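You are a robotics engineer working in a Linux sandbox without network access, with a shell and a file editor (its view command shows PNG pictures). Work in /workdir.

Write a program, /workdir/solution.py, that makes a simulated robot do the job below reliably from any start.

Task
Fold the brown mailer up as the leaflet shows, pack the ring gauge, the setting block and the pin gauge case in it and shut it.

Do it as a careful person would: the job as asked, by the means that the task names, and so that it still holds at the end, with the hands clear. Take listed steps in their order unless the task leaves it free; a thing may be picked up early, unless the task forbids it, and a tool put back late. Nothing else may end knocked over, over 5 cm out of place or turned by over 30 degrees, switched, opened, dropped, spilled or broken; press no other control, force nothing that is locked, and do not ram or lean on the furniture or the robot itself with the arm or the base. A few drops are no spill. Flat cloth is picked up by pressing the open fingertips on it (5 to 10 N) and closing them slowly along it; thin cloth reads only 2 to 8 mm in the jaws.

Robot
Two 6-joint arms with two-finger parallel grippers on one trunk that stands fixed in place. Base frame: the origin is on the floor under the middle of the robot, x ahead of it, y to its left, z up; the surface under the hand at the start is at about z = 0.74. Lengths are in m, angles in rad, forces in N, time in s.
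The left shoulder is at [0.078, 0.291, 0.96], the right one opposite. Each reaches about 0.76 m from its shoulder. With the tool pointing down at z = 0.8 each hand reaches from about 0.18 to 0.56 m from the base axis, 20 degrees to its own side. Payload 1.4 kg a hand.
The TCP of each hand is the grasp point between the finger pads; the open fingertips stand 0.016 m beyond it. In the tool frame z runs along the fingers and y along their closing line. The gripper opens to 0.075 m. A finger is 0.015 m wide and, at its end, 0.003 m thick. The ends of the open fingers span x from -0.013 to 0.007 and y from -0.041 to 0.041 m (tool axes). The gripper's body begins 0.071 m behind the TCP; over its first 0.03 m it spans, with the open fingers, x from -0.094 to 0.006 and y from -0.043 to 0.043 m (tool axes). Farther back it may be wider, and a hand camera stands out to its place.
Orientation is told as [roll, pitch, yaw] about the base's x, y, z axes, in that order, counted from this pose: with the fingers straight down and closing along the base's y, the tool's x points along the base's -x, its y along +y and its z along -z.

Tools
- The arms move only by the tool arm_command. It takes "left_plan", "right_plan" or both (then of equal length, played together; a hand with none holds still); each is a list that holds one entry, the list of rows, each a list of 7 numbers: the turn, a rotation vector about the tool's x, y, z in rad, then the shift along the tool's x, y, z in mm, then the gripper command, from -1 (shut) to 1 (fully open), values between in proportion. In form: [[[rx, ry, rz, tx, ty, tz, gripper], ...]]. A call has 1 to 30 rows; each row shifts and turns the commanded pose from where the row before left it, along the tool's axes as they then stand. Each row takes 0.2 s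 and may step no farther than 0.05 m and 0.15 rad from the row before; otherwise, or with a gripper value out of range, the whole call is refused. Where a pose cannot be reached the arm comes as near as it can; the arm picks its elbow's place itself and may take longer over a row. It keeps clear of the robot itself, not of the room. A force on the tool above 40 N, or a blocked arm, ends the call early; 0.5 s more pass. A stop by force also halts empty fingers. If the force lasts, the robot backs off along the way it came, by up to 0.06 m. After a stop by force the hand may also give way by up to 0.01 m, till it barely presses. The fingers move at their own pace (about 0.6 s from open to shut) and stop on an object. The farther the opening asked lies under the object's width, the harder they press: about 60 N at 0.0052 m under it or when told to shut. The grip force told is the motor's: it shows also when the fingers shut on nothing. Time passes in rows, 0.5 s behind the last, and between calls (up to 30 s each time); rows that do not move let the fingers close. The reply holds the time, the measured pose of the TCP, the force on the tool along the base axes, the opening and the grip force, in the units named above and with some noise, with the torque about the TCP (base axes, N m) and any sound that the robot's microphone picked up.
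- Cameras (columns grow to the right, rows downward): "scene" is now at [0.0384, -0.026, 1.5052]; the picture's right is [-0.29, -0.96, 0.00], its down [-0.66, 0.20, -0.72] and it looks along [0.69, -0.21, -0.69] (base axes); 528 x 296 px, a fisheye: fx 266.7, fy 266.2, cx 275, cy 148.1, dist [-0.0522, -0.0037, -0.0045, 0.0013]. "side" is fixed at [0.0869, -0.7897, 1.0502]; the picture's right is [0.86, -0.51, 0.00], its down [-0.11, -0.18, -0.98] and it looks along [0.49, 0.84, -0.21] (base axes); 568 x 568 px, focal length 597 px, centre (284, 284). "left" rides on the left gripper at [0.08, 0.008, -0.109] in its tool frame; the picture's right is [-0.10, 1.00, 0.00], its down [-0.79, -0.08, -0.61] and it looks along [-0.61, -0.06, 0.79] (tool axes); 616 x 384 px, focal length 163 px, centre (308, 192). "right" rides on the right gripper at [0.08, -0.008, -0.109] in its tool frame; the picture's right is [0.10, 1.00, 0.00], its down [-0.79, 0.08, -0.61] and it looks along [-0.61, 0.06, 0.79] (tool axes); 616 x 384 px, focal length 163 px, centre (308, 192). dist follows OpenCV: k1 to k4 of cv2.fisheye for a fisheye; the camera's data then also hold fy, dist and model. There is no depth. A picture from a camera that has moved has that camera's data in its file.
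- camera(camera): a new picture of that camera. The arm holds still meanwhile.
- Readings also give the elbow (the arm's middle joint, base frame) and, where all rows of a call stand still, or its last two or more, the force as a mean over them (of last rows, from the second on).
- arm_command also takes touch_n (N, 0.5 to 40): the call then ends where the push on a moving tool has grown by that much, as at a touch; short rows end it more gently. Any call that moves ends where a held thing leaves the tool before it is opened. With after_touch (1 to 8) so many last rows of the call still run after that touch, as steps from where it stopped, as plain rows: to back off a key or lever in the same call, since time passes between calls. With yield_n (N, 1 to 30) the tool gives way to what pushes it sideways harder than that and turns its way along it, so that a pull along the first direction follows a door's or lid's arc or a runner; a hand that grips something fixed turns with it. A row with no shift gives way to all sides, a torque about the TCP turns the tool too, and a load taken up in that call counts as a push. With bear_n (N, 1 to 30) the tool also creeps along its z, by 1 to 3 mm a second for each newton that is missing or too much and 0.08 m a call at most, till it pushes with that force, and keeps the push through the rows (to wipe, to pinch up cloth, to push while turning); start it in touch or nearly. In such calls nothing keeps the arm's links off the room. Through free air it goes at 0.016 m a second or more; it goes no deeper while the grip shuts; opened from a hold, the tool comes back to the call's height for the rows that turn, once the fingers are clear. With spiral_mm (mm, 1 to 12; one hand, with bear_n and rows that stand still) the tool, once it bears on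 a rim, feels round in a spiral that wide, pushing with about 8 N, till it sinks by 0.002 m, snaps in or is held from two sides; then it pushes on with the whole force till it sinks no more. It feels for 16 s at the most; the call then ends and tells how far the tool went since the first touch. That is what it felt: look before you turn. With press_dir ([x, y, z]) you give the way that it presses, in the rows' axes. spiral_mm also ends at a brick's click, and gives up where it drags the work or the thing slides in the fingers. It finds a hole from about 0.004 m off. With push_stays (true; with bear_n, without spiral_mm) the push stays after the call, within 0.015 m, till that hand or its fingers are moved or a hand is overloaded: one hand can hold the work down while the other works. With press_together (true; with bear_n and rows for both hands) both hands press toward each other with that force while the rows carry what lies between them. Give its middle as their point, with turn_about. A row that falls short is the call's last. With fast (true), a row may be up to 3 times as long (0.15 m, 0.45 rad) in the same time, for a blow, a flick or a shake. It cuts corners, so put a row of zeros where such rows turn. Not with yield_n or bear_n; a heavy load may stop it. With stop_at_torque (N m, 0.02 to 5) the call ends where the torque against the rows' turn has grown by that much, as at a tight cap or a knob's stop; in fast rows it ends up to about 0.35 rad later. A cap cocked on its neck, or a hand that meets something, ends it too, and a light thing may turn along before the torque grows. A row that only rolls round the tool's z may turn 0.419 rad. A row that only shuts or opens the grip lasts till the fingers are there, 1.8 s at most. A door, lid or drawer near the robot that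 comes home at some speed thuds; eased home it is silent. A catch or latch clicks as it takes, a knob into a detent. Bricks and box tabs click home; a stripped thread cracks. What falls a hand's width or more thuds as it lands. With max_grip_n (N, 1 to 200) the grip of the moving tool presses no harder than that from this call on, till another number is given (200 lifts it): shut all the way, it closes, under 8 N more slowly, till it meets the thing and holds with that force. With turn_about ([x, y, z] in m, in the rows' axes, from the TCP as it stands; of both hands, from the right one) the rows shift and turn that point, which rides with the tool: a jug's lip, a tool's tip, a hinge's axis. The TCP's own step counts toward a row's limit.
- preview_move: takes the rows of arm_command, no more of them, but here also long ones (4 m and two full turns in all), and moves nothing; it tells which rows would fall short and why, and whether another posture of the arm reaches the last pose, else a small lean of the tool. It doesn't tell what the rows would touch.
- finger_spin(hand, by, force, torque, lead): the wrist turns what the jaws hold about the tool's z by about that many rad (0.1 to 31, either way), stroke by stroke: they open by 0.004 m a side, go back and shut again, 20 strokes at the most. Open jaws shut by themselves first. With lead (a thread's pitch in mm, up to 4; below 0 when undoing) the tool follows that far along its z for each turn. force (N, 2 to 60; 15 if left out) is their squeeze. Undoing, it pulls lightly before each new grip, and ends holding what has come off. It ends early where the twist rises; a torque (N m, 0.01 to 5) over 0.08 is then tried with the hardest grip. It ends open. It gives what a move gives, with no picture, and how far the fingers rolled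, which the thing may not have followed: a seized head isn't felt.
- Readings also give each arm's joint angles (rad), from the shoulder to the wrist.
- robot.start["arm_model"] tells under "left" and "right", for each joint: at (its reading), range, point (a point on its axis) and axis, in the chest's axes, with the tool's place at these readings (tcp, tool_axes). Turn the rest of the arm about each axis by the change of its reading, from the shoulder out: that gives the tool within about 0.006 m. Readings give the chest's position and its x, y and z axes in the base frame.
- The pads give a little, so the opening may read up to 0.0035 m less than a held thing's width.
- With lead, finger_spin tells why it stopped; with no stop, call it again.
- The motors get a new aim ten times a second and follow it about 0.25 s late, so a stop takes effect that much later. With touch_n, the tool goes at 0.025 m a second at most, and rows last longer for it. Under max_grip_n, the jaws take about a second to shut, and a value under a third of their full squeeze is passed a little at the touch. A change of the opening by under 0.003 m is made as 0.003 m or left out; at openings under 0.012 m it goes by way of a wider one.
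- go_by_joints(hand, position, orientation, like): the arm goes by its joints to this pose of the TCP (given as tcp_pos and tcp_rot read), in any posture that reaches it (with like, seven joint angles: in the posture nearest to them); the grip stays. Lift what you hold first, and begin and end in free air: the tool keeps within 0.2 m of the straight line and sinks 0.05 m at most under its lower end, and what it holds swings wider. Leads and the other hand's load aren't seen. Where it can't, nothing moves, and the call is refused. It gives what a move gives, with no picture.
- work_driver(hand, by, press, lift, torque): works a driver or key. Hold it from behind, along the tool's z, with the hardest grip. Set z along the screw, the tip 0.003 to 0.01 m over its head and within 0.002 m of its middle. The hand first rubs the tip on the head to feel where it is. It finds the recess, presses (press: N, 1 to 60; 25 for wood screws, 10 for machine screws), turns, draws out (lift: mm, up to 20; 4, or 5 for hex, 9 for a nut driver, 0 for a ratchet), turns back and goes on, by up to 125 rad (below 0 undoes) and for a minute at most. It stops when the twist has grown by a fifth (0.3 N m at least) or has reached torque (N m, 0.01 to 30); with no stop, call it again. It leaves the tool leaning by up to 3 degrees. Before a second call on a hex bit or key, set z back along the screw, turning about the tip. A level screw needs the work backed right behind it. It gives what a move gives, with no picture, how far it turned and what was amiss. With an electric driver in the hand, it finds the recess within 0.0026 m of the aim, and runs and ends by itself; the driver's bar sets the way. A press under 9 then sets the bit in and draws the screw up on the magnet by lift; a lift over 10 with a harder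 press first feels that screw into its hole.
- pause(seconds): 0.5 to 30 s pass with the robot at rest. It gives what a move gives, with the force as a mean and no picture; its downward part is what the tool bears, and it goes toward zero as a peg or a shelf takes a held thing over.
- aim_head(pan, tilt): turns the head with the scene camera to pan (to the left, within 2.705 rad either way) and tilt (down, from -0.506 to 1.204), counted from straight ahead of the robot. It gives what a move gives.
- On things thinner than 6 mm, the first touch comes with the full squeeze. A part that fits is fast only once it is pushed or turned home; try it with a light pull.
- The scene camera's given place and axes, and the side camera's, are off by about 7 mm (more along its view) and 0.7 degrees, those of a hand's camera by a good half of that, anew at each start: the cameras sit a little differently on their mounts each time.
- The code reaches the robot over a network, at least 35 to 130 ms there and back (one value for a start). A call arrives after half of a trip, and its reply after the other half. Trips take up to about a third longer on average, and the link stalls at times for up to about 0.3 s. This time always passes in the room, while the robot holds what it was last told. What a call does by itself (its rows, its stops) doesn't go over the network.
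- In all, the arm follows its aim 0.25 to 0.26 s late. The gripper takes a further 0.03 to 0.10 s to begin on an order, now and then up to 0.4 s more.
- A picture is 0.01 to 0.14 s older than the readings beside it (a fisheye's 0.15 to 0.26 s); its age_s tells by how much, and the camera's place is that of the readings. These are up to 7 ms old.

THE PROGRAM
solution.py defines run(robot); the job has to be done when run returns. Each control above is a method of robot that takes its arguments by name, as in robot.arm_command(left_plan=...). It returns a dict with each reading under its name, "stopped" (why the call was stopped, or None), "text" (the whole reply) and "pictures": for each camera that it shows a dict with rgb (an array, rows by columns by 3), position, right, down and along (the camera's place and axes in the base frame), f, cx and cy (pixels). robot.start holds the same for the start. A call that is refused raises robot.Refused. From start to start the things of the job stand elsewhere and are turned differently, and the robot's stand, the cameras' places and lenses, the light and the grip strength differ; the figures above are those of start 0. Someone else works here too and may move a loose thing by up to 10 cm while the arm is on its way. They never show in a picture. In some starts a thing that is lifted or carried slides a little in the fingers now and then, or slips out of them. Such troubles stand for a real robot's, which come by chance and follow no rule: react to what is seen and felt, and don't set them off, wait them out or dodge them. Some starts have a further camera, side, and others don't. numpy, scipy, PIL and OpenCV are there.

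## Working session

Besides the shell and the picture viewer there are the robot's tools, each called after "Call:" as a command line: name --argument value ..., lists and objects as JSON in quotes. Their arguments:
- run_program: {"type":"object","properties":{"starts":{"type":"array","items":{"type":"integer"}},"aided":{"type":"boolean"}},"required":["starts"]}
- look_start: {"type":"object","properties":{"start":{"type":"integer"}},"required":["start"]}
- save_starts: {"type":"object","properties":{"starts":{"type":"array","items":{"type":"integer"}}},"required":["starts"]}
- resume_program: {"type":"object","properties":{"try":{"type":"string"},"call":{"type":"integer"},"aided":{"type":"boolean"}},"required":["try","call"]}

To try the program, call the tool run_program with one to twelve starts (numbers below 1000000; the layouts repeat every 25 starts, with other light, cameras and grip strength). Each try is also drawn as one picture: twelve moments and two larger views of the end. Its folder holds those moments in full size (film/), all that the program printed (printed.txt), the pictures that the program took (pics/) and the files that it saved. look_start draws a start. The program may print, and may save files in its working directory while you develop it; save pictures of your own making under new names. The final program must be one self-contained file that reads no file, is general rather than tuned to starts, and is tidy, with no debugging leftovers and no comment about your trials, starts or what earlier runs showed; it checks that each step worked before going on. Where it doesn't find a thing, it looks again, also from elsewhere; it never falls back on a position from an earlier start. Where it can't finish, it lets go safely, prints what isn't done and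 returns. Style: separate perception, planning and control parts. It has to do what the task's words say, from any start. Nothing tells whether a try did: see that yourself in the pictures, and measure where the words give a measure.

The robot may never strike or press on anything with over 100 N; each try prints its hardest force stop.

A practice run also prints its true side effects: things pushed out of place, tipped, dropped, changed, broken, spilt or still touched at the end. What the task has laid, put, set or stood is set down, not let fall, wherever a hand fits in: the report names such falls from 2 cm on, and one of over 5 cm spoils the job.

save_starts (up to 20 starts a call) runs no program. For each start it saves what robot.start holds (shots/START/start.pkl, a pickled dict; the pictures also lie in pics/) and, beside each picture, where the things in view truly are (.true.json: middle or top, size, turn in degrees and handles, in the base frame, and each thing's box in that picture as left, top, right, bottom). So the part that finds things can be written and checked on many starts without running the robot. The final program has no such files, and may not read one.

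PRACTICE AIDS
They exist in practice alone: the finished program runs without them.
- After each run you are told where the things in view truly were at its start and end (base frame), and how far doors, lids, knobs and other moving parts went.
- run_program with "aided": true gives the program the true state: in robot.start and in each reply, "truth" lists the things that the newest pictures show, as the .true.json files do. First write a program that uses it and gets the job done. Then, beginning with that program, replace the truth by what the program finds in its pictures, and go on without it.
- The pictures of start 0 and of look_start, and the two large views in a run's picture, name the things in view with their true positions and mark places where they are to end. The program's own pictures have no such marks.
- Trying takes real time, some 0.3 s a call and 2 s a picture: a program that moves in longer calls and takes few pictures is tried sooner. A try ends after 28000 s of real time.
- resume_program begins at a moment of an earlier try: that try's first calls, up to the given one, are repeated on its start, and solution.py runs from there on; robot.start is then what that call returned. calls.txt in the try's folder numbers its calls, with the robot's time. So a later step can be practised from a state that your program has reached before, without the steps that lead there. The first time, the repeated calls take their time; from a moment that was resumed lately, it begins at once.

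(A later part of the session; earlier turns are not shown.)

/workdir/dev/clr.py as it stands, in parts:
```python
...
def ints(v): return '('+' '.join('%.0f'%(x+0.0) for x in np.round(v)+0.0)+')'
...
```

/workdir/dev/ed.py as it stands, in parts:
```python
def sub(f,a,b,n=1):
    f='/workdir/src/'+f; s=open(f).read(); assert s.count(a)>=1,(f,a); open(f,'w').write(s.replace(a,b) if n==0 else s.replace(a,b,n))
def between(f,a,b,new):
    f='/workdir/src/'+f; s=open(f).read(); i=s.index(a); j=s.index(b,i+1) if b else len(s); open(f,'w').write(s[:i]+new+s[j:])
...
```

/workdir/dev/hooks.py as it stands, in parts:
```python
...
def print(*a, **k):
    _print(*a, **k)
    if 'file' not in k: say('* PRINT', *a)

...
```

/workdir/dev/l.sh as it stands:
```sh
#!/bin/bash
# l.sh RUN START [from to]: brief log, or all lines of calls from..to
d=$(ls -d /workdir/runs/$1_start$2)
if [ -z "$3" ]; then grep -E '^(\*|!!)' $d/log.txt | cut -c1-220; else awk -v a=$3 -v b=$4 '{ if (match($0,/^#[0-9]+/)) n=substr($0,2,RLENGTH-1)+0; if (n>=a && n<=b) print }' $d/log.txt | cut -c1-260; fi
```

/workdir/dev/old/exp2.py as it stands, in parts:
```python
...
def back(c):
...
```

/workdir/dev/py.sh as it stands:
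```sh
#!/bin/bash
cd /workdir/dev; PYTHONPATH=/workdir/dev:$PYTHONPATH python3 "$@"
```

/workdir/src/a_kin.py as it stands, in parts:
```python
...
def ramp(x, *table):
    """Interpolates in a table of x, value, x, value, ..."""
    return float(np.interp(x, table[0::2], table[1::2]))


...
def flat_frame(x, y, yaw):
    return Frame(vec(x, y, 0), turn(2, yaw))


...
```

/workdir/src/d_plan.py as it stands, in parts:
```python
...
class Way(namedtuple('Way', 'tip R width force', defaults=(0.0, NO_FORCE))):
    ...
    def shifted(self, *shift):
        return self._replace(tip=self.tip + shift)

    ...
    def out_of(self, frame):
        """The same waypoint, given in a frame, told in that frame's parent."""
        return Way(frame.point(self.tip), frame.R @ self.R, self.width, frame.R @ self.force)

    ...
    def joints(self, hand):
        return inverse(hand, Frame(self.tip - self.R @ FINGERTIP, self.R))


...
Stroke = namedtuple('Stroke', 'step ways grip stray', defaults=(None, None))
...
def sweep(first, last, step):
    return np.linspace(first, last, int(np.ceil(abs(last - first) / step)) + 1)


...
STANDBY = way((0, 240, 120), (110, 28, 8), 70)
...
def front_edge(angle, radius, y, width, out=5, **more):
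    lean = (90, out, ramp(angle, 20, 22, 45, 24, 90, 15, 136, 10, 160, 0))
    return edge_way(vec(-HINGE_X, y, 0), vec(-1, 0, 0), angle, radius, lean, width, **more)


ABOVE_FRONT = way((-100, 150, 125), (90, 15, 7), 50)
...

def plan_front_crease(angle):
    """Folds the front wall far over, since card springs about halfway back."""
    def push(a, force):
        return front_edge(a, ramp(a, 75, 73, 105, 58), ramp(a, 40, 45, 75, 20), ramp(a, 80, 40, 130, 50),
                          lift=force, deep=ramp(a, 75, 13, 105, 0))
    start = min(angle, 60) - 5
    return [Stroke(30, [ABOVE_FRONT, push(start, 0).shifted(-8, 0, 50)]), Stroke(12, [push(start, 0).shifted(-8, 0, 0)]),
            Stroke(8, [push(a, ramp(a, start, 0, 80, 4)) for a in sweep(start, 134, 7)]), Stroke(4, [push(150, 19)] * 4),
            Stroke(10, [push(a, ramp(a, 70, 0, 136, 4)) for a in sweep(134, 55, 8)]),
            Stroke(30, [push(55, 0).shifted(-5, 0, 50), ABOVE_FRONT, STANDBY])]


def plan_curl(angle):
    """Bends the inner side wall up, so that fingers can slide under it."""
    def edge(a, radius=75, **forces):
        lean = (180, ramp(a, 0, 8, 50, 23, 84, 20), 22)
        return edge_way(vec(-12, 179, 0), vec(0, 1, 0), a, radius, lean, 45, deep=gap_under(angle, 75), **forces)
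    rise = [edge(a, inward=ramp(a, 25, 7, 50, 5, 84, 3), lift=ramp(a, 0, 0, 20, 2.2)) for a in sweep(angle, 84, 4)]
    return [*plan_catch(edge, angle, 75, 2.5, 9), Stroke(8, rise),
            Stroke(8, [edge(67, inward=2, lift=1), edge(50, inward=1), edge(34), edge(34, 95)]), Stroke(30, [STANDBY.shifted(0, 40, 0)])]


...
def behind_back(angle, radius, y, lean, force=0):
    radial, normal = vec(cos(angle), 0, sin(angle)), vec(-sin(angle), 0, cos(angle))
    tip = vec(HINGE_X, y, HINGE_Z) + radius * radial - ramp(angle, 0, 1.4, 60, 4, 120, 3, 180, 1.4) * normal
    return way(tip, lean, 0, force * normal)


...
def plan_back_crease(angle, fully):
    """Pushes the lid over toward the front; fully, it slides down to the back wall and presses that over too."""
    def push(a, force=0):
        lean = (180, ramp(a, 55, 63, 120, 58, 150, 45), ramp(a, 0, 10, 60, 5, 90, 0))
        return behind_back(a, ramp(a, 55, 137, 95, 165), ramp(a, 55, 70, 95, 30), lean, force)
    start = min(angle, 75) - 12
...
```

```bash
cd /workdir; cat src/c_see.py src/c_see2.py src/c_see3.py
```

```text
# ----------------------------------------------------------------------------------------------------------------
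# Perception: pictures
# ----------------------------------------------------------------------------------------------------------------

TABLE_TINT = vec(-0.255, -0.215)        # log(red / green) and log(green / blue), counted from those of the card
GREY_TINT = vec(-0.18, -0.245)


class Picture:
    """One picture, with its camera's lens and pose in the table frame and the robot's readings."""

    def __init__(self, camera, data, reply):
        self.camera, self.reply = camera, reply
        self.told = self.frame = Frame(to_table(data['position']), np.c_[data['right'], data['down'], data['along']])
        self.focal, self.centre = vec(data['f'], data.get('fy', data['f'])), vec(data['cx'], data['cy']) - 0.5
        self.fisheye = np.array(data['dist']) if data.get('model') == 'fisheye' else None
        logs = np.log(cv2.GaussianBlur(np.asarray(data['rgb'], np.float32), (0, 0), 0.6) + 4)
        self.light = logs.mean(2)
        self.tint = logs[..., :2] - logs[..., 1:]
        self.robot = [(flat_frame(0, 0, 0), BEAM)]

    def card_tint(self):
        red, blue = np.moveaxis(self.tint, -1, 0)
        brown = (red > 0.07) & (red < 0.28) & (blue > 0.18) & (blue < 0.42) & (self.light > 4.2)
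        if brown.sum() < 500:
            raise Trouble(f'the {self.camera} camera shows no brown card')
        return np.median(self.tint[brown], 0)

    def brownness(self):
        """1 on card and 0 on the table or anything grey."""
        return 1 - self.tint.sum(2) / TABLE_TINT.sum()

    def bend(self, angle):
        return angle * np.polyval([*self.fisheye[::-1], 1], angle ** 2)

    def project(self, points, frame=None):
        local = (frame or self.frame).local(points)
        if self.fisheye is None:
            return self.centre + self.focal * local[..., :2] / np.maximum(local[..., 2:], 1)
        off = np.linalg.norm(local[..., :2], axis=-1, keepdims=True) + 1e-9
        return self.centre + self.focal * local[..., :2] / off * self.bend(np.arctan2(off, local[..., 2:]))

    def rays(self, pixels):
        flat = (pixels - self.centre) / self.focal
        if self.fisheye is not None:
            off, angles = np.linalg.norm(flat, axis=-1, keepdims=True) + 1e-9, np.linspace(0, 1.4, 281)
            flat = flat / off * np.tan(np.interp(off, self.bend(angles), angles))
        rays = np.concatenate([flat, np.ones_like(flat[..., :1])], -1) @ self.frame.R.T
        return rays / np.linalg.norm(rays, axis=-1, keepdims=True)

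    def nearness(self, frame, solid, rays):
        """One over the distance at which rays (3 by n) meet a solid; 0 where they miss it."""
        room = -(solid.planes[:, :3] @ frame.local(self.frame.p) + solid.planes[:, 3]) + 1e-6
        limits = (solid.planes[:, :3] @ frame.R.T / room[:, None]).astype(np.float32)
        enter = (limits[room < 0] @ rays).min(0, initial=1)
        return enter * (enter > (limits[room > 0] @ rays).max(0, initial=0))

    def robot_nearness(self, rays):
        return np.max([self.nearness(frame, solid, rays) for frame, solid in self.robot], 0)

    def shows(self, points):
        """Which points lie in the picture and not behind the robot."""
        offsets = points.reshape(-1, 3) - self.frame.p
        pixels = self.project(points.reshape(-1, 3))
        inside = ((pixels > 2) & (pixels < np.array(self.light.shape[::-1]) - 3)).all(1)
        rays = offsets / np.linalg.norm(offsets, axis=1, keepdims=True)
        clear = self.robot_nearness(rays.T.astype(np.float32)) == 0
        return (inside & clear & (offsets @ self.frame.R[:, 2] > 20)).reshape(points.shape[:-1])

    def sample(self, image, pixels):
        return map_coordinates(image, [pixels[..., 1], pixels[..., 0]], order=1, mode='nearest')

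    def from_above(self, points):
        """Tint, brightness and visibility at a grid of points."""
        pixels = self.project(points)
        tint = np.stack([self.sample(self.tint[..., k], pixels) for k in (0, 1)], -1)
        return tint, self.sample(self.light, pixels), self.shows(points)


def table_grid(x0, x1, y0, y1, spacing, z=0):
    return np.stack(np.broadcast_arrays(np.arange(x0, x1, spacing)[:, None], np.arange(y0, y1, spacing), float(z)), -1)


def best_match(evidence, grid, template, yaws, allowed=True):
    """Slides a template, a function of points in its own frame, over a map; gives the best score and pose."""
    spacing = grid[1, 0, 0] - grid[0, 0, 0]
    found = []
    for yaw in yaws:
        scores = cv2.filter2D(evidence.astype(np.float32), -1, template(yaw, spacing), borderType=cv2.BORDER_CONSTANT)
        scores *= allowed
        found.append((scores.max(), *grid[np.unravel_index(scores.argmax(), scores.shape)][:2], yaw))
    return max(found)[0], vec(*max(found)[1:])


def footprint(distance, reach, rim=0):
    """A template that averages over a shape, less the average over a rim around it."""
    def template(yaw, spacing):
        half = spacing * int(reach / spacing)
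        outside = distance(table_grid(-half, half + 1, -half, half + 1, spacing, HINGE_Z) @ turn(2, yaw))
        inner, border = outside <= 0, (outside > spacing) & (outside < spacing + rim)
        return (inner / inner.sum() - border / max(border.sum(), 1)).astype(np.float32)
    return template


# ----------------------------------------------------------------------------------------------------------------
# Perception: the flat blank, and the calibration of cameras and arms against it
# ----------------------------------------------------------------------------------------------------------------

def find_blank(picture):
    """The rough pose of the flat blank, or None."""
    grid = table_grid(0, 950, -700, 700, 6)
    tint, _, shown = picture.from_above(grid)
    evidence = shown * np.clip(1 - np.linalg.norm(tint, axis=-1) / 0.16, -1, 1)
    score, pose = best_match(evidence, grid, footprint(blank_distance, 345), np.arange(-90, 91, 3))
    return flat_frame(*pose) if score > 0.3 else None


def outline_offsets(picture, points, outward, reach):
    """Seeks the card's edge across the expected outline. Gives the pixels found, the search directions, and which
    of them are real edges."""
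    pixels = picture.project(points)
    along = picture.project(points + np.cross(outward, [0, 0, 1])) - pixels
    across = along[:, ::-1] * [1, -1] / (np.linalg.norm(along, axis=1, keepdims=True) + 1e-9)
    across *= np.sign(((picture.project(points + outward) - pixels) * across).sum(1, keepdims=True))
    steps = np.arange(-reach - 2, reach + 2.1, 0.5)
    brown = picture.sample(picture.brownness().clip(0, 1.1), pixels[:, None] + across[:, None] * steps[:, None])
    drop = brown[:, :-6] - brown[:, 6:]
    peak, rows = drop.argmax(1).clip(1, drop.shape[1] - 2), np.arange(len(drop))
    a, b, c = (drop[rows, peak + k] for k in (-1, 0, 1))
    offset = steps[peak + 3] + 0.5 * np.clip(0.5 * (a - c) / (a - 2 * b + c - 1e-9), -1, 1)
    return pixels + across * offset[:, None], across, (b > 0.4) & (b >= np.maximum(a, c))


def camera_from_blank(picture, blank, pivot, doubt):
    """Fits the camera's pose to the outline of the flat blank. The camera is moved with the frame pivot, by about
    doubt (six numbers). Gives that frame's pose on the blank and its covariance, or None."""
    points, outward, mount = blank.point(OUTLINE), OUTWARD @ blank.R.T, pivot.inverse().then(picture.frame)
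    shown = picture.shows(points) & picture.shows(points + 8 * outward)
    points, outward, change = points[shown], outward[shown], np.zeros(6)
    for reach in (24, 18, 12, 8, 5, 3, 3) if picture.camera in SIDE else (8, 5, 3, 2, 2):
        pixels, across, real = outline_offsets(picture, points, outward, reach)
        if real.sum() < 40:
            return None

        def misses(change):
            seen = picture.project(points[real], pivot.then(nudge(change)).then(mount))
            return np.r_[((seen - pixels[real]) * across[real]).sum(1), change / doubt]
        fit = least_squares(misses, change, loss='cauchy', f_scale=max(0.5, reach / 5), x_scale=doubt)
        change = fit.x
        picture.frame = pivot.then(nudge(change)).then(mount)
    if (np.abs(fit.fun[:-6]) < 1).sum() < 0.45 * len(points):
        return None
    return blank.inverse().then(pivot).then(nudge(change)), 4 * np.linalg.inv(fit.jac.T @ fit.jac)


class Calibration:
    """What the readings miss: offsets of the joints, and how each camera sits on its mount."""

    JOINT_SAG, JOINT_DOUBT = vec(0, -0.7, 0.8, -0.6, 0.3, 0), vec(0.6, 1.2, 1.9, 2.9, 1.7, 2.3)
    MOUNT_DOUBT, HEAD_DOUBT = vec(2.6, 2.6, 4, 0.35, 0.35, 0.35), vec(5, 5, 9, 0.45, 0.45, 0.45)
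    PLAY = np.diag(vec(1.5, 1.5, 1.5, 0.4, 0.4, 0.4) ** 2)

    def __init__(self):
        self.offsets = {hand: self.JOINT_SAG for hand in SIDE}
        self.mounts = {camera: np.zeros(6) for camera in (*SIDE, 'scene')}
        self.tints = {}
        self.sights = []

    def carrier(self, picture):
        """The frame that the camera rides on: the hand's TCP, or the head camera's told pose."""
        camera = picture.camera
        if camera not in SIDE:
            return picture.told
        return forward(camera, read_joints(picture.reply, camera) + self.offsets[camera])

    def correct(self, picture):
        """Gives the picture its true camera pose and the robot's outline."""
        camera, reply = picture.camera, picture.reply
        mount = (read_tcp(reply, camera) if camera in SIDE else picture.told).inverse().then(picture.told)
        picture.frame = self.carrier(picture).then(nudge(self.mounts[camera])).then(mount)
        for hand in SIDE:
            q = read_joints(reply, hand) + self.offsets[hand]
            picture.robot += robot_solids(hand, q, 1000 * reply[hand + '_width'], hand != camera)
        if camera not in self.tints:
            self.tints[camera] = picture.card_tint()
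        picture.tint -= self.tints[camera]
        return picture

    def learn(self, picture, blank):
        """Takes in one picture of the flat blank, and gives the blank's pose as all pictures so far tell it."""
        pivot = self.carrier(picture).then(nudge(self.mounts[picture.camera]))
        in_hand = picture.camera in SIDE
        sight = camera_from_blank(picture, blank, pivot, vec(15, 15, 15, 4, 4, 4) if in_hand else self.HEAD_DOUBT * 2)
        if sight is None:
            return blank
        weights = np.linalg.inv(np.linalg.cholesky(sight[1] + self.PLAY * (1 if in_hand else 1e-4)))
        self.sights.append((picture, sight[0], weights))
        usual = np.r_[self.JOINT_SAG, self.JOINT_SAG, np.zeros(18)]
        doubts = np.r_[self.JOINT_DOUBT, self.JOINT_DOUBT, self.MOUNT_DOUBT, self.MOUNT_DOUBT, self.HEAD_DOUBT]

        def misses(values):
            self.offsets = dict(zip(self.offsets, values[:12].reshape(2, 6)))
            self.mounts = dict(zip(self.mounts, values[12:30].reshape(3, 6)))
            found = [(values[:30] - usual) / doubts]
            for picture, seen, weights in self.sights:
                told = self.carrier(picture).then(nudge(self.mounts[picture.camera]))
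                error = flat_frame(*values[30:]).then(seen).inverse().then(told)
                found.append(weights @ np.r_[error.p, np.degrees(cv2.Rodrigues(error.R)[0].ravel())])
            return np.concatenate(found)
        guess = np.concatenate([*self.offsets.values(), *self.mounts.values(), flat_pose(blank)])
        values = least_squares(misses, guess, loss='soft_l1', f_scale=1.5, ftol=1e-4).x
        misses(values)
        return flat_frame(*values[30:])


# ----------------------------------------------------------------------------------------------------------------
# Perception: the bench and the gauges
# ----------------------------------------------------------------------------------------------------------------

Bench = namedtuple('Bench', 'near far right left')      # the free part of the table, up to the leaflet


def find_bench(picture, blank):
    grid = table_grid(100, 1000, -850, 750, 4)
    tint, _, shown = picture.from_above(grid)
    green = (cv2.GaussianBlur(tint, (0, 0), 1.5) - GREY_TINT) @ (TABLE_TINT - GREY_TINT) / 0.0065
    card = blank_distance(blank.local(grid)) < 10
    free = cv2.morphologyEx((shown & (green > 0.6) | card).astype(np.uint8), cv2.MORPH_OPEN, np.ones((3, 3)))
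    labels = cv2.connectedComponents(free)[1]
    free = labels == np.median(labels[card])
    x, y = (np.ma.array(grid[..., k], mask=~free) for k in (0, 1))
    return Bench(np.median(x.min(0).compressed()), np.percentile(x.max(0).compressed(), 15),
                 np.percentile(y.min(1).compressed(), 40), np.percentile(y.max(1).compressed(), 60))


class Window:
    """A grid of a picture's pixels around some points, against which drawn solids are scored: by the evidence of
    the pixels that they cover, and by the contrast along their outlines."""

    def __init__(self, picture, points, stride, evidence):
        self.picture, size = picture, np.array(picture.light.shape[::-1])
        pixels = picture.project(points)
        low = np.clip(pixels.min(0), 0, size - 8 * stride).astype(int)
        high = np.clip(pixels.max(0), low + 8 * stride, size).astype(int)
        pixels = np.stack(np.meshgrid(*(np.arange(a, b, stride) for a, b in zip(low, high))), -1)
        self.shape = pixels.shape[:2]
        self.rays = np.ascontiguousarray(picture.rays(pixels).reshape(-1, 3).T, np.float32)
        clear = (picture.robot_nearness(self.rays) == 0).reshape(self.shape)
        at = pixels[..., 1], pixels[..., 0]
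        self.evidence = (clear * evidence(picture.tint[at], picture.light[at])).ravel()
        self.clear = clear.ravel()
        self.contrast = []
        for dx, dy in ((1, 0), (0, 1)):
            slope = np.abs(cv2.Sobel(picture.light, cv2.CV_32F, dx, dy)) / 8
            slope = cv2.dilate(slope, np.ones((1 + dy * (stride - 1), 1 + dx * (stride - 1)), np.uint8))
            both = np.s_[:self.shape[0] - dy, :self.shape[1] - dx], np.s_[dy:, dx:]
            slope = picture.sample(slope, (pixels[both[0]] + pixels[both[1]]) / 2)
            self.contrast.append(clear[both[0]] * clear[both[1]] * (2 * np.tanh(slope / 0.05) - 0.7))

    def draw(self, parts, under=None):
        """Adds solids to a drawing, which holds the nearness and the number of the part that each ray meets."""
        nearness, labels = under or (np.zeros(self.rays.shape[1], np.float32), np.zeros(self.rays.shape[1], np.int8))
        for label, (frame, solid) in enumerate(parts, labels.max() + 1):
            new = self.picture.nearness(frame, solid, self.rays)
            labels, nearness = np.where(new > nearness, np.int8(label), labels), np.maximum(new, nearness)
        return nearness, labels

    def score(self, drawing):
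        labels = drawing[1].reshape(self.shape)
        outlines = labels[:, 1:] != labels[:, :-1], labels[1:] != labels[:-1]
        return self.evidence @ (drawing[1] > 0) + sum(c[on].sum() for c, on in zip(self.contrast, outlines))


def climb(score, values, steps, halvings):
    """Raises a score by changing one value at a time, in ever smaller steps."""
    best = score(values)
    for size in 0.5 ** np.arange(halvings):
        for step in np.tile(np.diag(steps)[np.array(steps) > 0] * size, (2, 1)):
            for sign in (1, -1):
                before = best
                while (trial := score(values + sign * step)) > best:
                    values, best = values + sign * step, trial
                if best > before:
                    break
    return values


def gauge_evidence(name, tint, shade):
    """How much a colour, and a brightness counted from its surroundings, speak for a gauge: from 0 to 1."""
    redness = tint @ [0.645, -0.765]                    # 0 on card and on the table, 0.07 on grey
    red = np.clip((redness - 0.08) / 0.12, 0, 1)
    if name == 'pin gauge case':
        return red
    if name == 'setting block':
        return np.clip(-shade / 0.7, 0, 1) * (1 - red)
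    return np.clip(np.maximum(redness / 0.05, np.minimum(np.abs(shade), 0.4)), 0, 1) * (1 - red)


def find_gauge(picture, name, area, least=0.4, floor=0):
    """The frame of a gauge that lies within an area (x0, x1, y0, y1), or None."""
    gauge = GAUGES[name]
    grid = table_grid(area[0] - 40, area[1] + 40, area[2] - 40, area[3] + 40, 4, floor + 0.7 * GAUGE_HEIGHT)
    tint, light, shown = picture.from_above(grid)
    around = cv2.medianBlur((np.where(shown, light, np.median(light)) * 40).astype(np.uint8), 41) / 40
    within = (grid[..., :2] >= [area[0], area[2]]).all(-1) & (grid[..., :2] <= [area[1], area[3]]).all(-1)
    evidence = gauge_evidence(name, tint, light - around) * shown
    yaws = np.arange(0, 180, 15) if gauge.length > gauge.width else [0]
    score, pose = best_match(evidence, grid, footprint(gauge.solid.distance, 72, 16), yaws, within)
    if score < least:
        return None

    def placed(pose):
        return Frame(vec(*pose[:2], floor), turn(2, pose[2]))
    window = Window(picture, placed(pose).point(HALO), 1,
                    lambda tint, light: gauge_evidence(name, tint, light - np.median(light)) - 0.45)
    pose = climb(lambda pose: window.score(window.draw([(placed(pose), gauge.solid)])), pose, [4, 4, 8 * (len(yaws) > 1)], 4)
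    covered = window.draw([(placed(pose), gauge.solid)])[1] > 0
    return placed(pose) if covered.any() and window.clear[covered].mean() > 0.6 else None


# ----------------------------------------------------------------------------------------------------------------
# Perception: the mailer's pose and folds
# ----------------------------------------------------------------------------------------------------------------

def branch(name):
    """A panel and all that hang on it."""
    return [name] + [part for child in FLAT if PANELS[child].parent == name for part in branch(child)]


def card_evidence(tint, light):
    return 0.5 * np.clip(1 - 2 * tint.sum(-1) / TABLE_TINT.sum(), -1, 1)


def track_mailer(pictures, box, angles, loose):
    """Fits the box frame and the folds to pictures, beginning with what is expected. loose gives the range of each
    fold that may be far from its expected angle."""
    space = box.point(Solid.prism(rectangle(-170, 350, -290, 290), 0, 280).corners)
    windows = [Window(picture, space, 4 if picture.camera in SIDE else 1, card_evidence) for picture in pictures]
    angles = dict(angles)

    def parts(names, box, angles):
        frames = panel_frames(box, angles)
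        return [(frames[name], PANELS[name].solid) for name in names]

    def fit_fold(name, tries):
        moving = branch(name)
        rest = [window.draw(parts([n for n in PANELS if n not in moving], box, angles)) for window in windows]

        def score(angle):
            placed = parts(moving, box, {**angles, name: angle})
            return sum(window.score(window.draw(placed, under)) for window, under in zip(windows, rest))
        angles[name] = climb(lambda angle: score(angle[0]), vec(max(tries, key=score)), [2], 2)[0]

    def pose_score(pose):
        placed = parts(PANELS, flat_frame(*pose), angles)
        return windows[0].score(windows[0].draw(placed))
    for wide in (True, False):
        for name, (low, high) in loose.items():
            fit_fold(name, np.arange(low, high + 1, 3.0) if wide else [angles[name]])
        box = flat_frame(*climb(pose_score, flat_pose(box), vec(4, 4, 1.6) / (1 if wide else 2), 3))
    return box, angles
```

```bash
cd /workdir; cat dev/dry.py dev/clr.py dev/ed.py; dev/l.sh 091 0; nproc; free -g | head -2
```

```text
"""Dry check of reach and clearances of all strokes. usage: dry.py far near left [steps...]"""
import sys,glob,pickle,geo
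from scipy.spatial import cKDTree
for _f in sorted(glob.glob('/workdir/src/*.py')): exec(compile(open(_f).read(),_f,'exec'))
def ints(v): return '('+' '.join('%.0f'%(x+0.0) for x in np.round(v)+0.0)+')'
SHORT={'front':'F','back':'B','lid':'Lid','tuck':'T'}
for s in SIDE:
    for n,k in [('front ear','fe'),('back ear','be'),('outer','o'),('ridge','t'),('inner','i'),('wing','w')]: SHORT[f'{s} {n}']=s[0].upper()+k
class DryHands(Hands):
    def tip(s,h): return s.aim(h).tip
    def width(s,h): return s.aim(h).width
    def play(s,path,options):
        worst={}; job=s.job; s.clicks+=1
        def note(k,v,i,info=''):
            if k not in worst or v<worst[k][0]: worst[k]=(v,i,info)
        for i,pt in enumerate(path):
            for h,w in pt.items():
                row=s.arms[h].row(w); q,m=w.joints(h); note('ik '+h[0],m-5,i,ints(q)); note('ik-cmd '+h[0],inverse(h,s.arms[h].command)[1]-1,i)
                if np.linalg.norm(row[:3])>0.1465 or np.linalg.norm(row[3:6])>48.9: note('ROW',-1,i)
            if i%2 and i<len(path)-1: continue
            for h,A in s.arms.items():
                if h in pt or h not in s.pts: s.pts[h]=geo.hand(h,np.radians(A.aim.joints(h)[0]),A.aim.width)
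            P={h:np.vstack(v[1:]) for h,v in s.pts.items()}; name=lambda h,j:ints(s.pts[h][0][j]) if j<len(s.pts[h][0]) else 'arm'
            d,k=cKDTree(P['left']).query(P['right'],distance_upper_bound=40); j=d.argmin()
            if np.isfinite(d[j]): note('hands',d[j]-13,i,name('left',k[j])+name('right',j))
            for h in pt:
                t=s.pts[h][0]; far=np.r_[t[:,2]<-12,np.ones(len(s.pts[h][2]),bool)]; idx=np.where(far)[0]; Q=P[h][far]; b=job.bench
                note('table '+h[0],Q[:,2].min()-5,i,name(h,idx[Q[:,2].argmin()]))
                d=np.hypot(np.maximum(Q[:,0]-160,0),np.maximum(np.abs(Q[:,2]-130)-25,0))+1e3*(Q[:,2]>200); note('beam '+h[0],d.min()-15,i,name(h,idx[d.argmin()]))
                Q2=P[h]; note('wall '+h[0],b.left-Q2[:,1].max()-10,i,name(h,Q2[:,1].argmax()))
                d=np.maximum((b.far-Q2[:,0])*cos(30)+Q2[:,2]*sin(30),np.abs(Q2[:,1]-b.left+600)-215); note('leaflet '+h[0],d.min()-10,i,name(h,d.argmin()))
                if PANELS_TOO and (np.linalg.norm(pt[h].force)==0):
                    for n,(d,j) in geo.panel_dist(Q,{SHORT[k]:v for k,v in job.angles.items()},job.box.p,job.box.R).items(): note(n+' '+h[0],d-5,i,name(h,idx[j]))
        s.n+=1
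        bad=['%s %.0f@%d%s'%(k,v,i,info) for k,(v,i,info) in worst.items() if v<0]
        if bad: print(' ',s.n,job.tag,'[%d]'%len(path),*[h[0]+ints(job.box.local(s.aim(h).tip)) for h in path[0]],':','; '.join(bad))
        return len(path)
class Dry(Job):
    def look(s,expected=None,**k): s.angles.update({n:e[0] for n,e in (expected or {}).items()})
    def survey(s):
        s.both(TABLE,[PARK]); s.both(TABLE,[LOOK_OUT]); s.both(TABLE,[PARK])
        above=flat_frame(np.clip(s.box.p[0],345,390),s.places[0].p[1],0)
        for h in SIDE:
            for v in CALIBRATION_WAYS: s.hands.perform(h,above,[Stroke(30,[v])])
            s.hands.perform(h,TABLE,[Stroke(30,[PARK])])
    def clear_table(s): s.both(s.box,[STANDBY])
    def pack(s,name): s.let_go(); s.both(TABLE,[PARK])
class Fake: start=pickle.load(open('/workdir/shots/2/start.pkl','rb'))
PANELS_TOO='P' in sys.argv
far,near,left=map(float,sys.argv[1:4]); job=Dry(Fake); job.hands=DryHands(Fake,job.calibration); job.hands.job=job; job.hands.pts={}; job.hands.n=0
job.bench=Bench(near,far,left-1200,left); job.places=work_places(job.bench); job.box=flat_frame((near+far)/2-80,job.places[0].p[1]-20,12)
print('places',*[ints(flat_pose(p)) for p in job.places])
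for name,step in job.steps():
    job.tag=name[:22]; step()
print('calls',job.hands.n)
from load import *
import geo
def ints(v): return '('+' '.join('%.0f'%(x+0.0) for x in np.round(v)+0.0)+')'
def clear(h,w,box,ang):
    w=w.for_hand(h).out_of(box); q,m=w.joints(h); t,P,A=geo.hand(h,np.radians(q),w.width); Q=np.vstack([P[t[:,2]<-12],A])
    d=geo.panel_dist(Q,ang,box.p,box.R); d={k:v for k,v in d.items() if ang.get(k) is not None or k in('Lid','T','Lw','Rw','Rbe','Lbe','Rfe','Lfe')}
    k=min(d,key=lambda k:d[k][0]) if d else None
    b=(np.hypot(np.maximum(Q[:,0]-160,0),np.maximum(np.abs(Q[:,2]-130)-25,0))+1e3*(Q[:,2]>200)).min()
    return 'ik%.0f beam%.0f %s%.0f'%(m,b,k,d[k][0] if k else 99)
def sub(f,a,b,n=1):
    f='/workdir/src/'+f; s=open(f).read(); assert s.count(a)>=1,(f,a); open(f,'w').write(s.replace(a,b) if n==0 else s.replace(a,b,n))
def between(f,a,b,new):
    f='/workdir/src/'+f; s=open(f).read(); i=s.index(a); j=s.index(b,i+1) if b else len(s); open(f,'w').write(s[:i]+new+s[j:])
P,P2,C,J='d_plan.py','d_plan2.py','e_control.py','f_job.py'
* restored /workdir/runs/077_start0/marks.pkl 3
* == raise the front wall (resume at 142; 0 s real)
* look #145 1s box (380 -1 1) err(1 0 0)
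* look #149 1s box (399 -1 1) err(3 1 0)
* look #152 1s box (400 -1 1) err(4 1 -1)
* look #155 2s box (400 -1 1) err(3 0 0) B=54/60?
* look #169 2s box (413 0 3) err(0 1 0) F=37/34
* look #172 1s box (413 0 3) err(1 0 0)
* look #176 1s box (398 -1 2) err(2 2 0)
* look #178 1s box (379 0 1) err(2 -1 0)
* look #181 1s box (379 0 1) err(2 0 0)
* look #192 2s box (424 -13 -12) err(1 -1 0) F=67/50
* look #201 2s box (424 -13 -12) err(1 1 -1) F=77/79?
* == crease the back wall (resume at 201; 103 s real)
!! #211 ['left hand out of reach, approached as far as the arm can: row 5 (row 5: joint 4 at its end (1 is at the shoulder); short by 0.017 m and 0.01']
* PRINT Trying again: a move fell short: out of reach
!! #215 ['left hand out of reach, approached as far as the arm can: row 1 (row 1: joint 4 at its end (1 is at the shoulder); short by 0.006 m and 0.0 ']
!! #220 ['left hand out of reach, approached as far as the arm can: row 2 (row 2: joint 4 at its end (1 is at the shoulder); short by 0.008 m and 0.05']
* look #226 2s box (425 -12 -12) err(0 0 0) B=38/37? Lid=0/-1?
!! #229 ['left hand out of reach, approached as far as the arm can: row 1 (row 1: joint 4 at its end (1 is at the shoulder); short by 0.012 m and 0.03']
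* PRINT Trying again: a move fell short: out of reach
!! #233 ['left hand out of reach, approached as far as the arm can: row 1 (row 1: joint 4 at its end (1 is at the shoulder); short by 0.007 m and 0.0 ']
* look #242 2s box (426 -12 -12) err(1 1 0) B=39/37? Lid=-3/-1?
!! #254 ['left hand out of reach, approached as far as the arm can: row 5 (row 5: joint 4 at its end (1 is at the shoulder); short by 0.018 m and 0.01']
* PRINT Trying again: a move fell short: out of reach
!! #258 ['left hand out of reach, approached as far as the arm can: row 1 (row 1: joint 4 at its end (1 is at the shoulder); short by 0.008 m and 0.01']
!! #263 ['left hand out of reach, approached as far as the arm can: row 2 (row 2: joint 4 at its end (1 is at the shoulder); short by 0.013 m and 0.12']
* look #269 2s box (426 -11 -12) err(2 1 0) B=34/34? Lid=-1/-2?
!! #272 ['left hand out of reach, approached as far as the arm can: row 1 (row 1: joint 4 at its end (1 is at the shoulder); short by 0.01 m and 0.017']
* PRINT Trying again: a move fell short: out of reach
!! #276 ['left hand out of reach, approached as far as the arm can: row 2 (row 2: joint 4 at its end (1 is at the shoulder); short by 0.012 m and 0.01']
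* look #285 2s box (428 -11 -11) err(1 0 0) B=35/34? Lid=-1/-2?
!! #290 ['stopped in row 30 (left hand): the arm was blocked (hand on something outside); the commanded pose is now the measured one']
* PRINT Trying again: a move fell short: stopped in row 30 (left hand): the arm was blocked (hand on something outside); the commanded pose is now the measured one
!! #297 ['left hand out of reach, approached as far as the arm can: row 2 (row 2: joint 4 at its end (1 is at the shoulder); short by 0.012 m and 0.10']
* look #303 2s box (430 -41 -18) err(1 -1 0) B=33/35? Lid=10/-1?
* PRINT Could not crease the back wall: 5 tries did not do it, back at 33, lid at 10
!! #307 ['left hand out of reach, approached as far as the arm can: row 2 (row 2: joint 4 at its end (1 is at the shoulder); short by 0.01 m and 0.105']
* end 310 F=79 B=35 Lfe=-6 Lbe=-2 Lo=1 Lt=-1 Li=-1 Rfe=-6 Ro=-0 Rt=1 Ri=1 Lw=31 Rbe=1 Lid=-1 T=0 Rw=-1
2
               total        used        free      shared  buff/cache   available
Mem:               3           0           3           0           0           3
```

```bash
cd /workdir; PYTHONPATH=dev python3 - <<'EOF'
from ed import *
sub(P, """    lean = (90, out, ramp(angle, 20, 22, 45, 24, 90, 15, 136, 10, 160, 0))""", """    lean = (90, out, ramp(angle, 20, 22, 45, 24, 90, 10, 136, 8, 160, 0))""")
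between(P, "def plan_front_crease(angle):", "def plan_curl(angle):", '''def plan_front_crease(angle):
    """Folds the front wall far over, since card springs about halfway back."""
    def push(a, force):
        return front_edge(a, ramp(a, 75, 73, 105, 58), -45, ramp(a, 80, 40, 130, 50), 26, lift=force, deep=ramp(a, 75, 13, 105, 0),
                          inward=min(force, ramp(a, 50, 0, 60, 2.5, 100, 2.5, 115, 0)))
    start = min(angle, 60) - 5
    return [Stroke(30, [ABOVE_FRONT, push(start, 0).shifted(-8, 0, 50)]), Stroke(12, [push(start, 0).shifted(-8, 0, 0)]),
            Stroke(8, [push(a, ramp(a, start, 0, 80, 4)) for a in sweep(start, 134, 7)]), Stroke(4, [push(150, 19)] * 4),
            Stroke(10, [push(a, ramp(a, 70, 0, 136, 4)) for a in sweep(134, 55, 8)]),
            Stroke(30, [push(55, 0).shifted(-5, 0, 50), ABOVE_FRONT, STANDBY])]


''')
sub(P, """        return behind_back(a, ramp(a, 55, 137, 95, 165), ramp(a, 55, 70, 95, 30), lean, force)""", """        return behind_back(a, ramp(a, 25, 105, 55, 137, 95, 165), ramp(a, 55, 70, 95, 30), lean, force)""")
EOF
cat > /tmp/t.py <<'EOF'
from clr import *
for x,y,yaw in ((375,0,0),(375,-66,0),(390,0,-4),(390,10,4),(382,0,0)):
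    box=flat_frame(x,y,yaw)
    for ang in (30,40,50,60,70):
        st=plan_back_crease(ang,True)
        print(x,y,yaw,ang,[ '%.0f'%min(w.out_of(box).joints('left')[1] for w in s.ways) for s in st], '%.0f'%st[0].ways[1].out_of(box).joints('left')[1], ints(st[0].ways[1].out_of(box).joints('left')[0]))
EOF
dev/py.sh /tmp/t.py; for b in "584 208 586" "636 208 434" "804 312 440"; do dev/py.sh dry.py $b; done
```

```text
375 0 0 30 ['20', '29', '28', '47', '56', '54', '47', '29', '21'] 20 (-8 71 59 47 27 -1)
375 0 0 40 ['20', '29', '28', '47', '56', '54', '47', '29', '21'] 20 (-8 69 59 51 27 -3)
375 0 0 50 ['18', '28', '28', '47', '56', '54', '47', '29', '21'] 18 (-8 68 57 57 27 -5)
375 0 0 60 ['18', '28', '28', '47', '56', '54', '47', '29', '21'] 18 (-8 65 57 61 27 -6)
375 0 0 70 ['20', '28', '28', '47', '56', '54', '47', '29', '21'] 20 (-8 61 60 64 27 -8)
375 -66 0 30 ['26', '33', '32', '41', '45', '42', '41', '33', '26'] 26 (-1 66 71 26 28 15)
375 -66 0 40 ['26', '33', '32', '41', '45', '42', '41', '33', '26'] 26 (-1 64 71 30 28 13)
375 -66 0 50 ['26', '32', '32', '41', '45', '42', '41', '33', '26'] 26 (-1 62 69 35 28 12)
375 -66 0 60 ['25', '32', '32', '41', '45', '42', '41', '33', '26'] 25 (-1 59 70 40 27 10)
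375 -66 0 70 ['26', '32', '32', '41', '45', '42', '41', '33', '26'] 26 (0 55 72 43 28 9)
390 0 -4 30 ['-2', '18', '17', '44', '50', '48', '44', '23', '-0'] -2 (-6 93 14 74 27 -6)
390 0 -4 40 ['-2', '18', '17', '44', '50', '48', '44', '23', '-0'] -2 (-6 91 14 78 27 -7)
390 0 -4 50 ['-4', '17', '17', '44', '50', '48', '44', '23', '-0'] -4 (-6 89 14 82 27 -9)
390 0 -4 60 ['-4', '17', '17', '44', '50', '48', '44', '23', '-0'] -4 (-6 86 14 87 27 -11)
390 0 -4 70 ['-3', '20', '20', '44', '50', '48', '44', '23', '-0'] -3 (-6 84 14 91 27 -12)
390 10 4 30 ['25', '30', '29', '48', '57', '54', '48', '29', '26'] 25 (-11 69 65 41 27 1)
390 10 4 40 ['25', '30', '29', '48', '57', '54', '48', '29', '26'] 25 (-11 67 65 45 27 0)
390 10 4 50 ['23', '29', '29', '48', '57', '54', '48', '29', '26'] 23 (-11 65 63 51 27 -2)
390 10 4 60 ['23', '29', '29', '48', '57', '54', '48', '29', '26'] 23 (-11 62 63 55 27 -3)
390 10 4 70 ['25', '29', '29', '48', '57', '54', '48', '29', '26'] 25 (-11 58 65 59 27 -5)
382 0 0 30 ['17', '29', '28', '46', '55', '52', '46', '29', '20'] 17 (-8 73 55 49 27 -1)
382 0 0 40 ['16', '29', '28', '46', '55', '52', '46', '29', '20'] 16 (-8 71 55 53 27 -3)
382 0 0 50 ['15', '28', '28', '46', '55', '52', '46', '29', '20'] 15 (-8 70 52 59 27 -4)
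382 0 0 60 ['15', '28', '28', '46', '55', '52', '46', '29', '20'] 15 (-8 67 52 63 27 -6)
382 0 0 70 ['17', '28', '28', '46', '55', '52', '46', '29', '20'] 17 (-8 63 56 66 27 -8)
places (249 0 0) (375 0 0) (375 0 0)
  72 raise the front wall [11] r(-110 -59 48) : beam r -0@10(-92 60 -64)
  73 raise the front wall [2] r(-110 -59 28) : beam r -0@0(-92 60 -64)
calls 236
places (301 -66 0) (375 -66 0) (375 -66 0)
  1 find the mailer [10] l(117 416 265) r(-26 -259 265) : wall l -103@0(-92 57 -55)
  56 raise the back wall [15] l(158 205 61) : ROW -1@0
  121 fold the right ears in [19] r(97 -195 18) : ROW -1@0
  217 fold the wings in [11] r(81 -190 224) : ik r -2@10(-11 30 75 85 39 -107)
calls 235
places (347 -60 0) (467 -60 0) (382 -60 0)
  1 find the mailer [10] l(-17 438 265) r(-161 -237 265) : wall l -97@0(-92 57 -55)
  59 raise the back wall [15] l(158 205 61) : ROW -1@0
  77 raise the front wall [9] l(118 30 130) : ik l -9@8(33 73 14 63 85 -32); ik-cmd l -1@8
  78 raise the front wall [11] l(168 30 92) : ik l -26@10(30 78 14 58 84 -34); ik-cmd l -1@6
  80 raise the front wall [11] l(127 30 125) : ik l -24@0(30 78 14 58 84 -34); ik-cmd l -1@6
  81 raise the front wall [11] l(5 0 12) : ik l -12@0(32 74 14 65 80 -30); ik-cmd l -1@5
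  82 raise the front wall [6] l(5 0 7) r(-86 -59 28) : ik l -1@0(30 77 35 55 51 -24)
  86 raise the front wall [10] l(5 0 57) : ik l -3@9(30 75 30 63 51 -24)
  87 raise the front wall [11] l(0 240 120) : ik l -7@1(30 77 14 76 51 -24); ik-cmd l -1@1
  132 fold the right ears in [19] r(97 -195 18) : ROW -1@0
  228 fold the wings in [11] r(81 -190 224) : ik r -1@10(-10 31 73 84 38 -106)
calls 246
```

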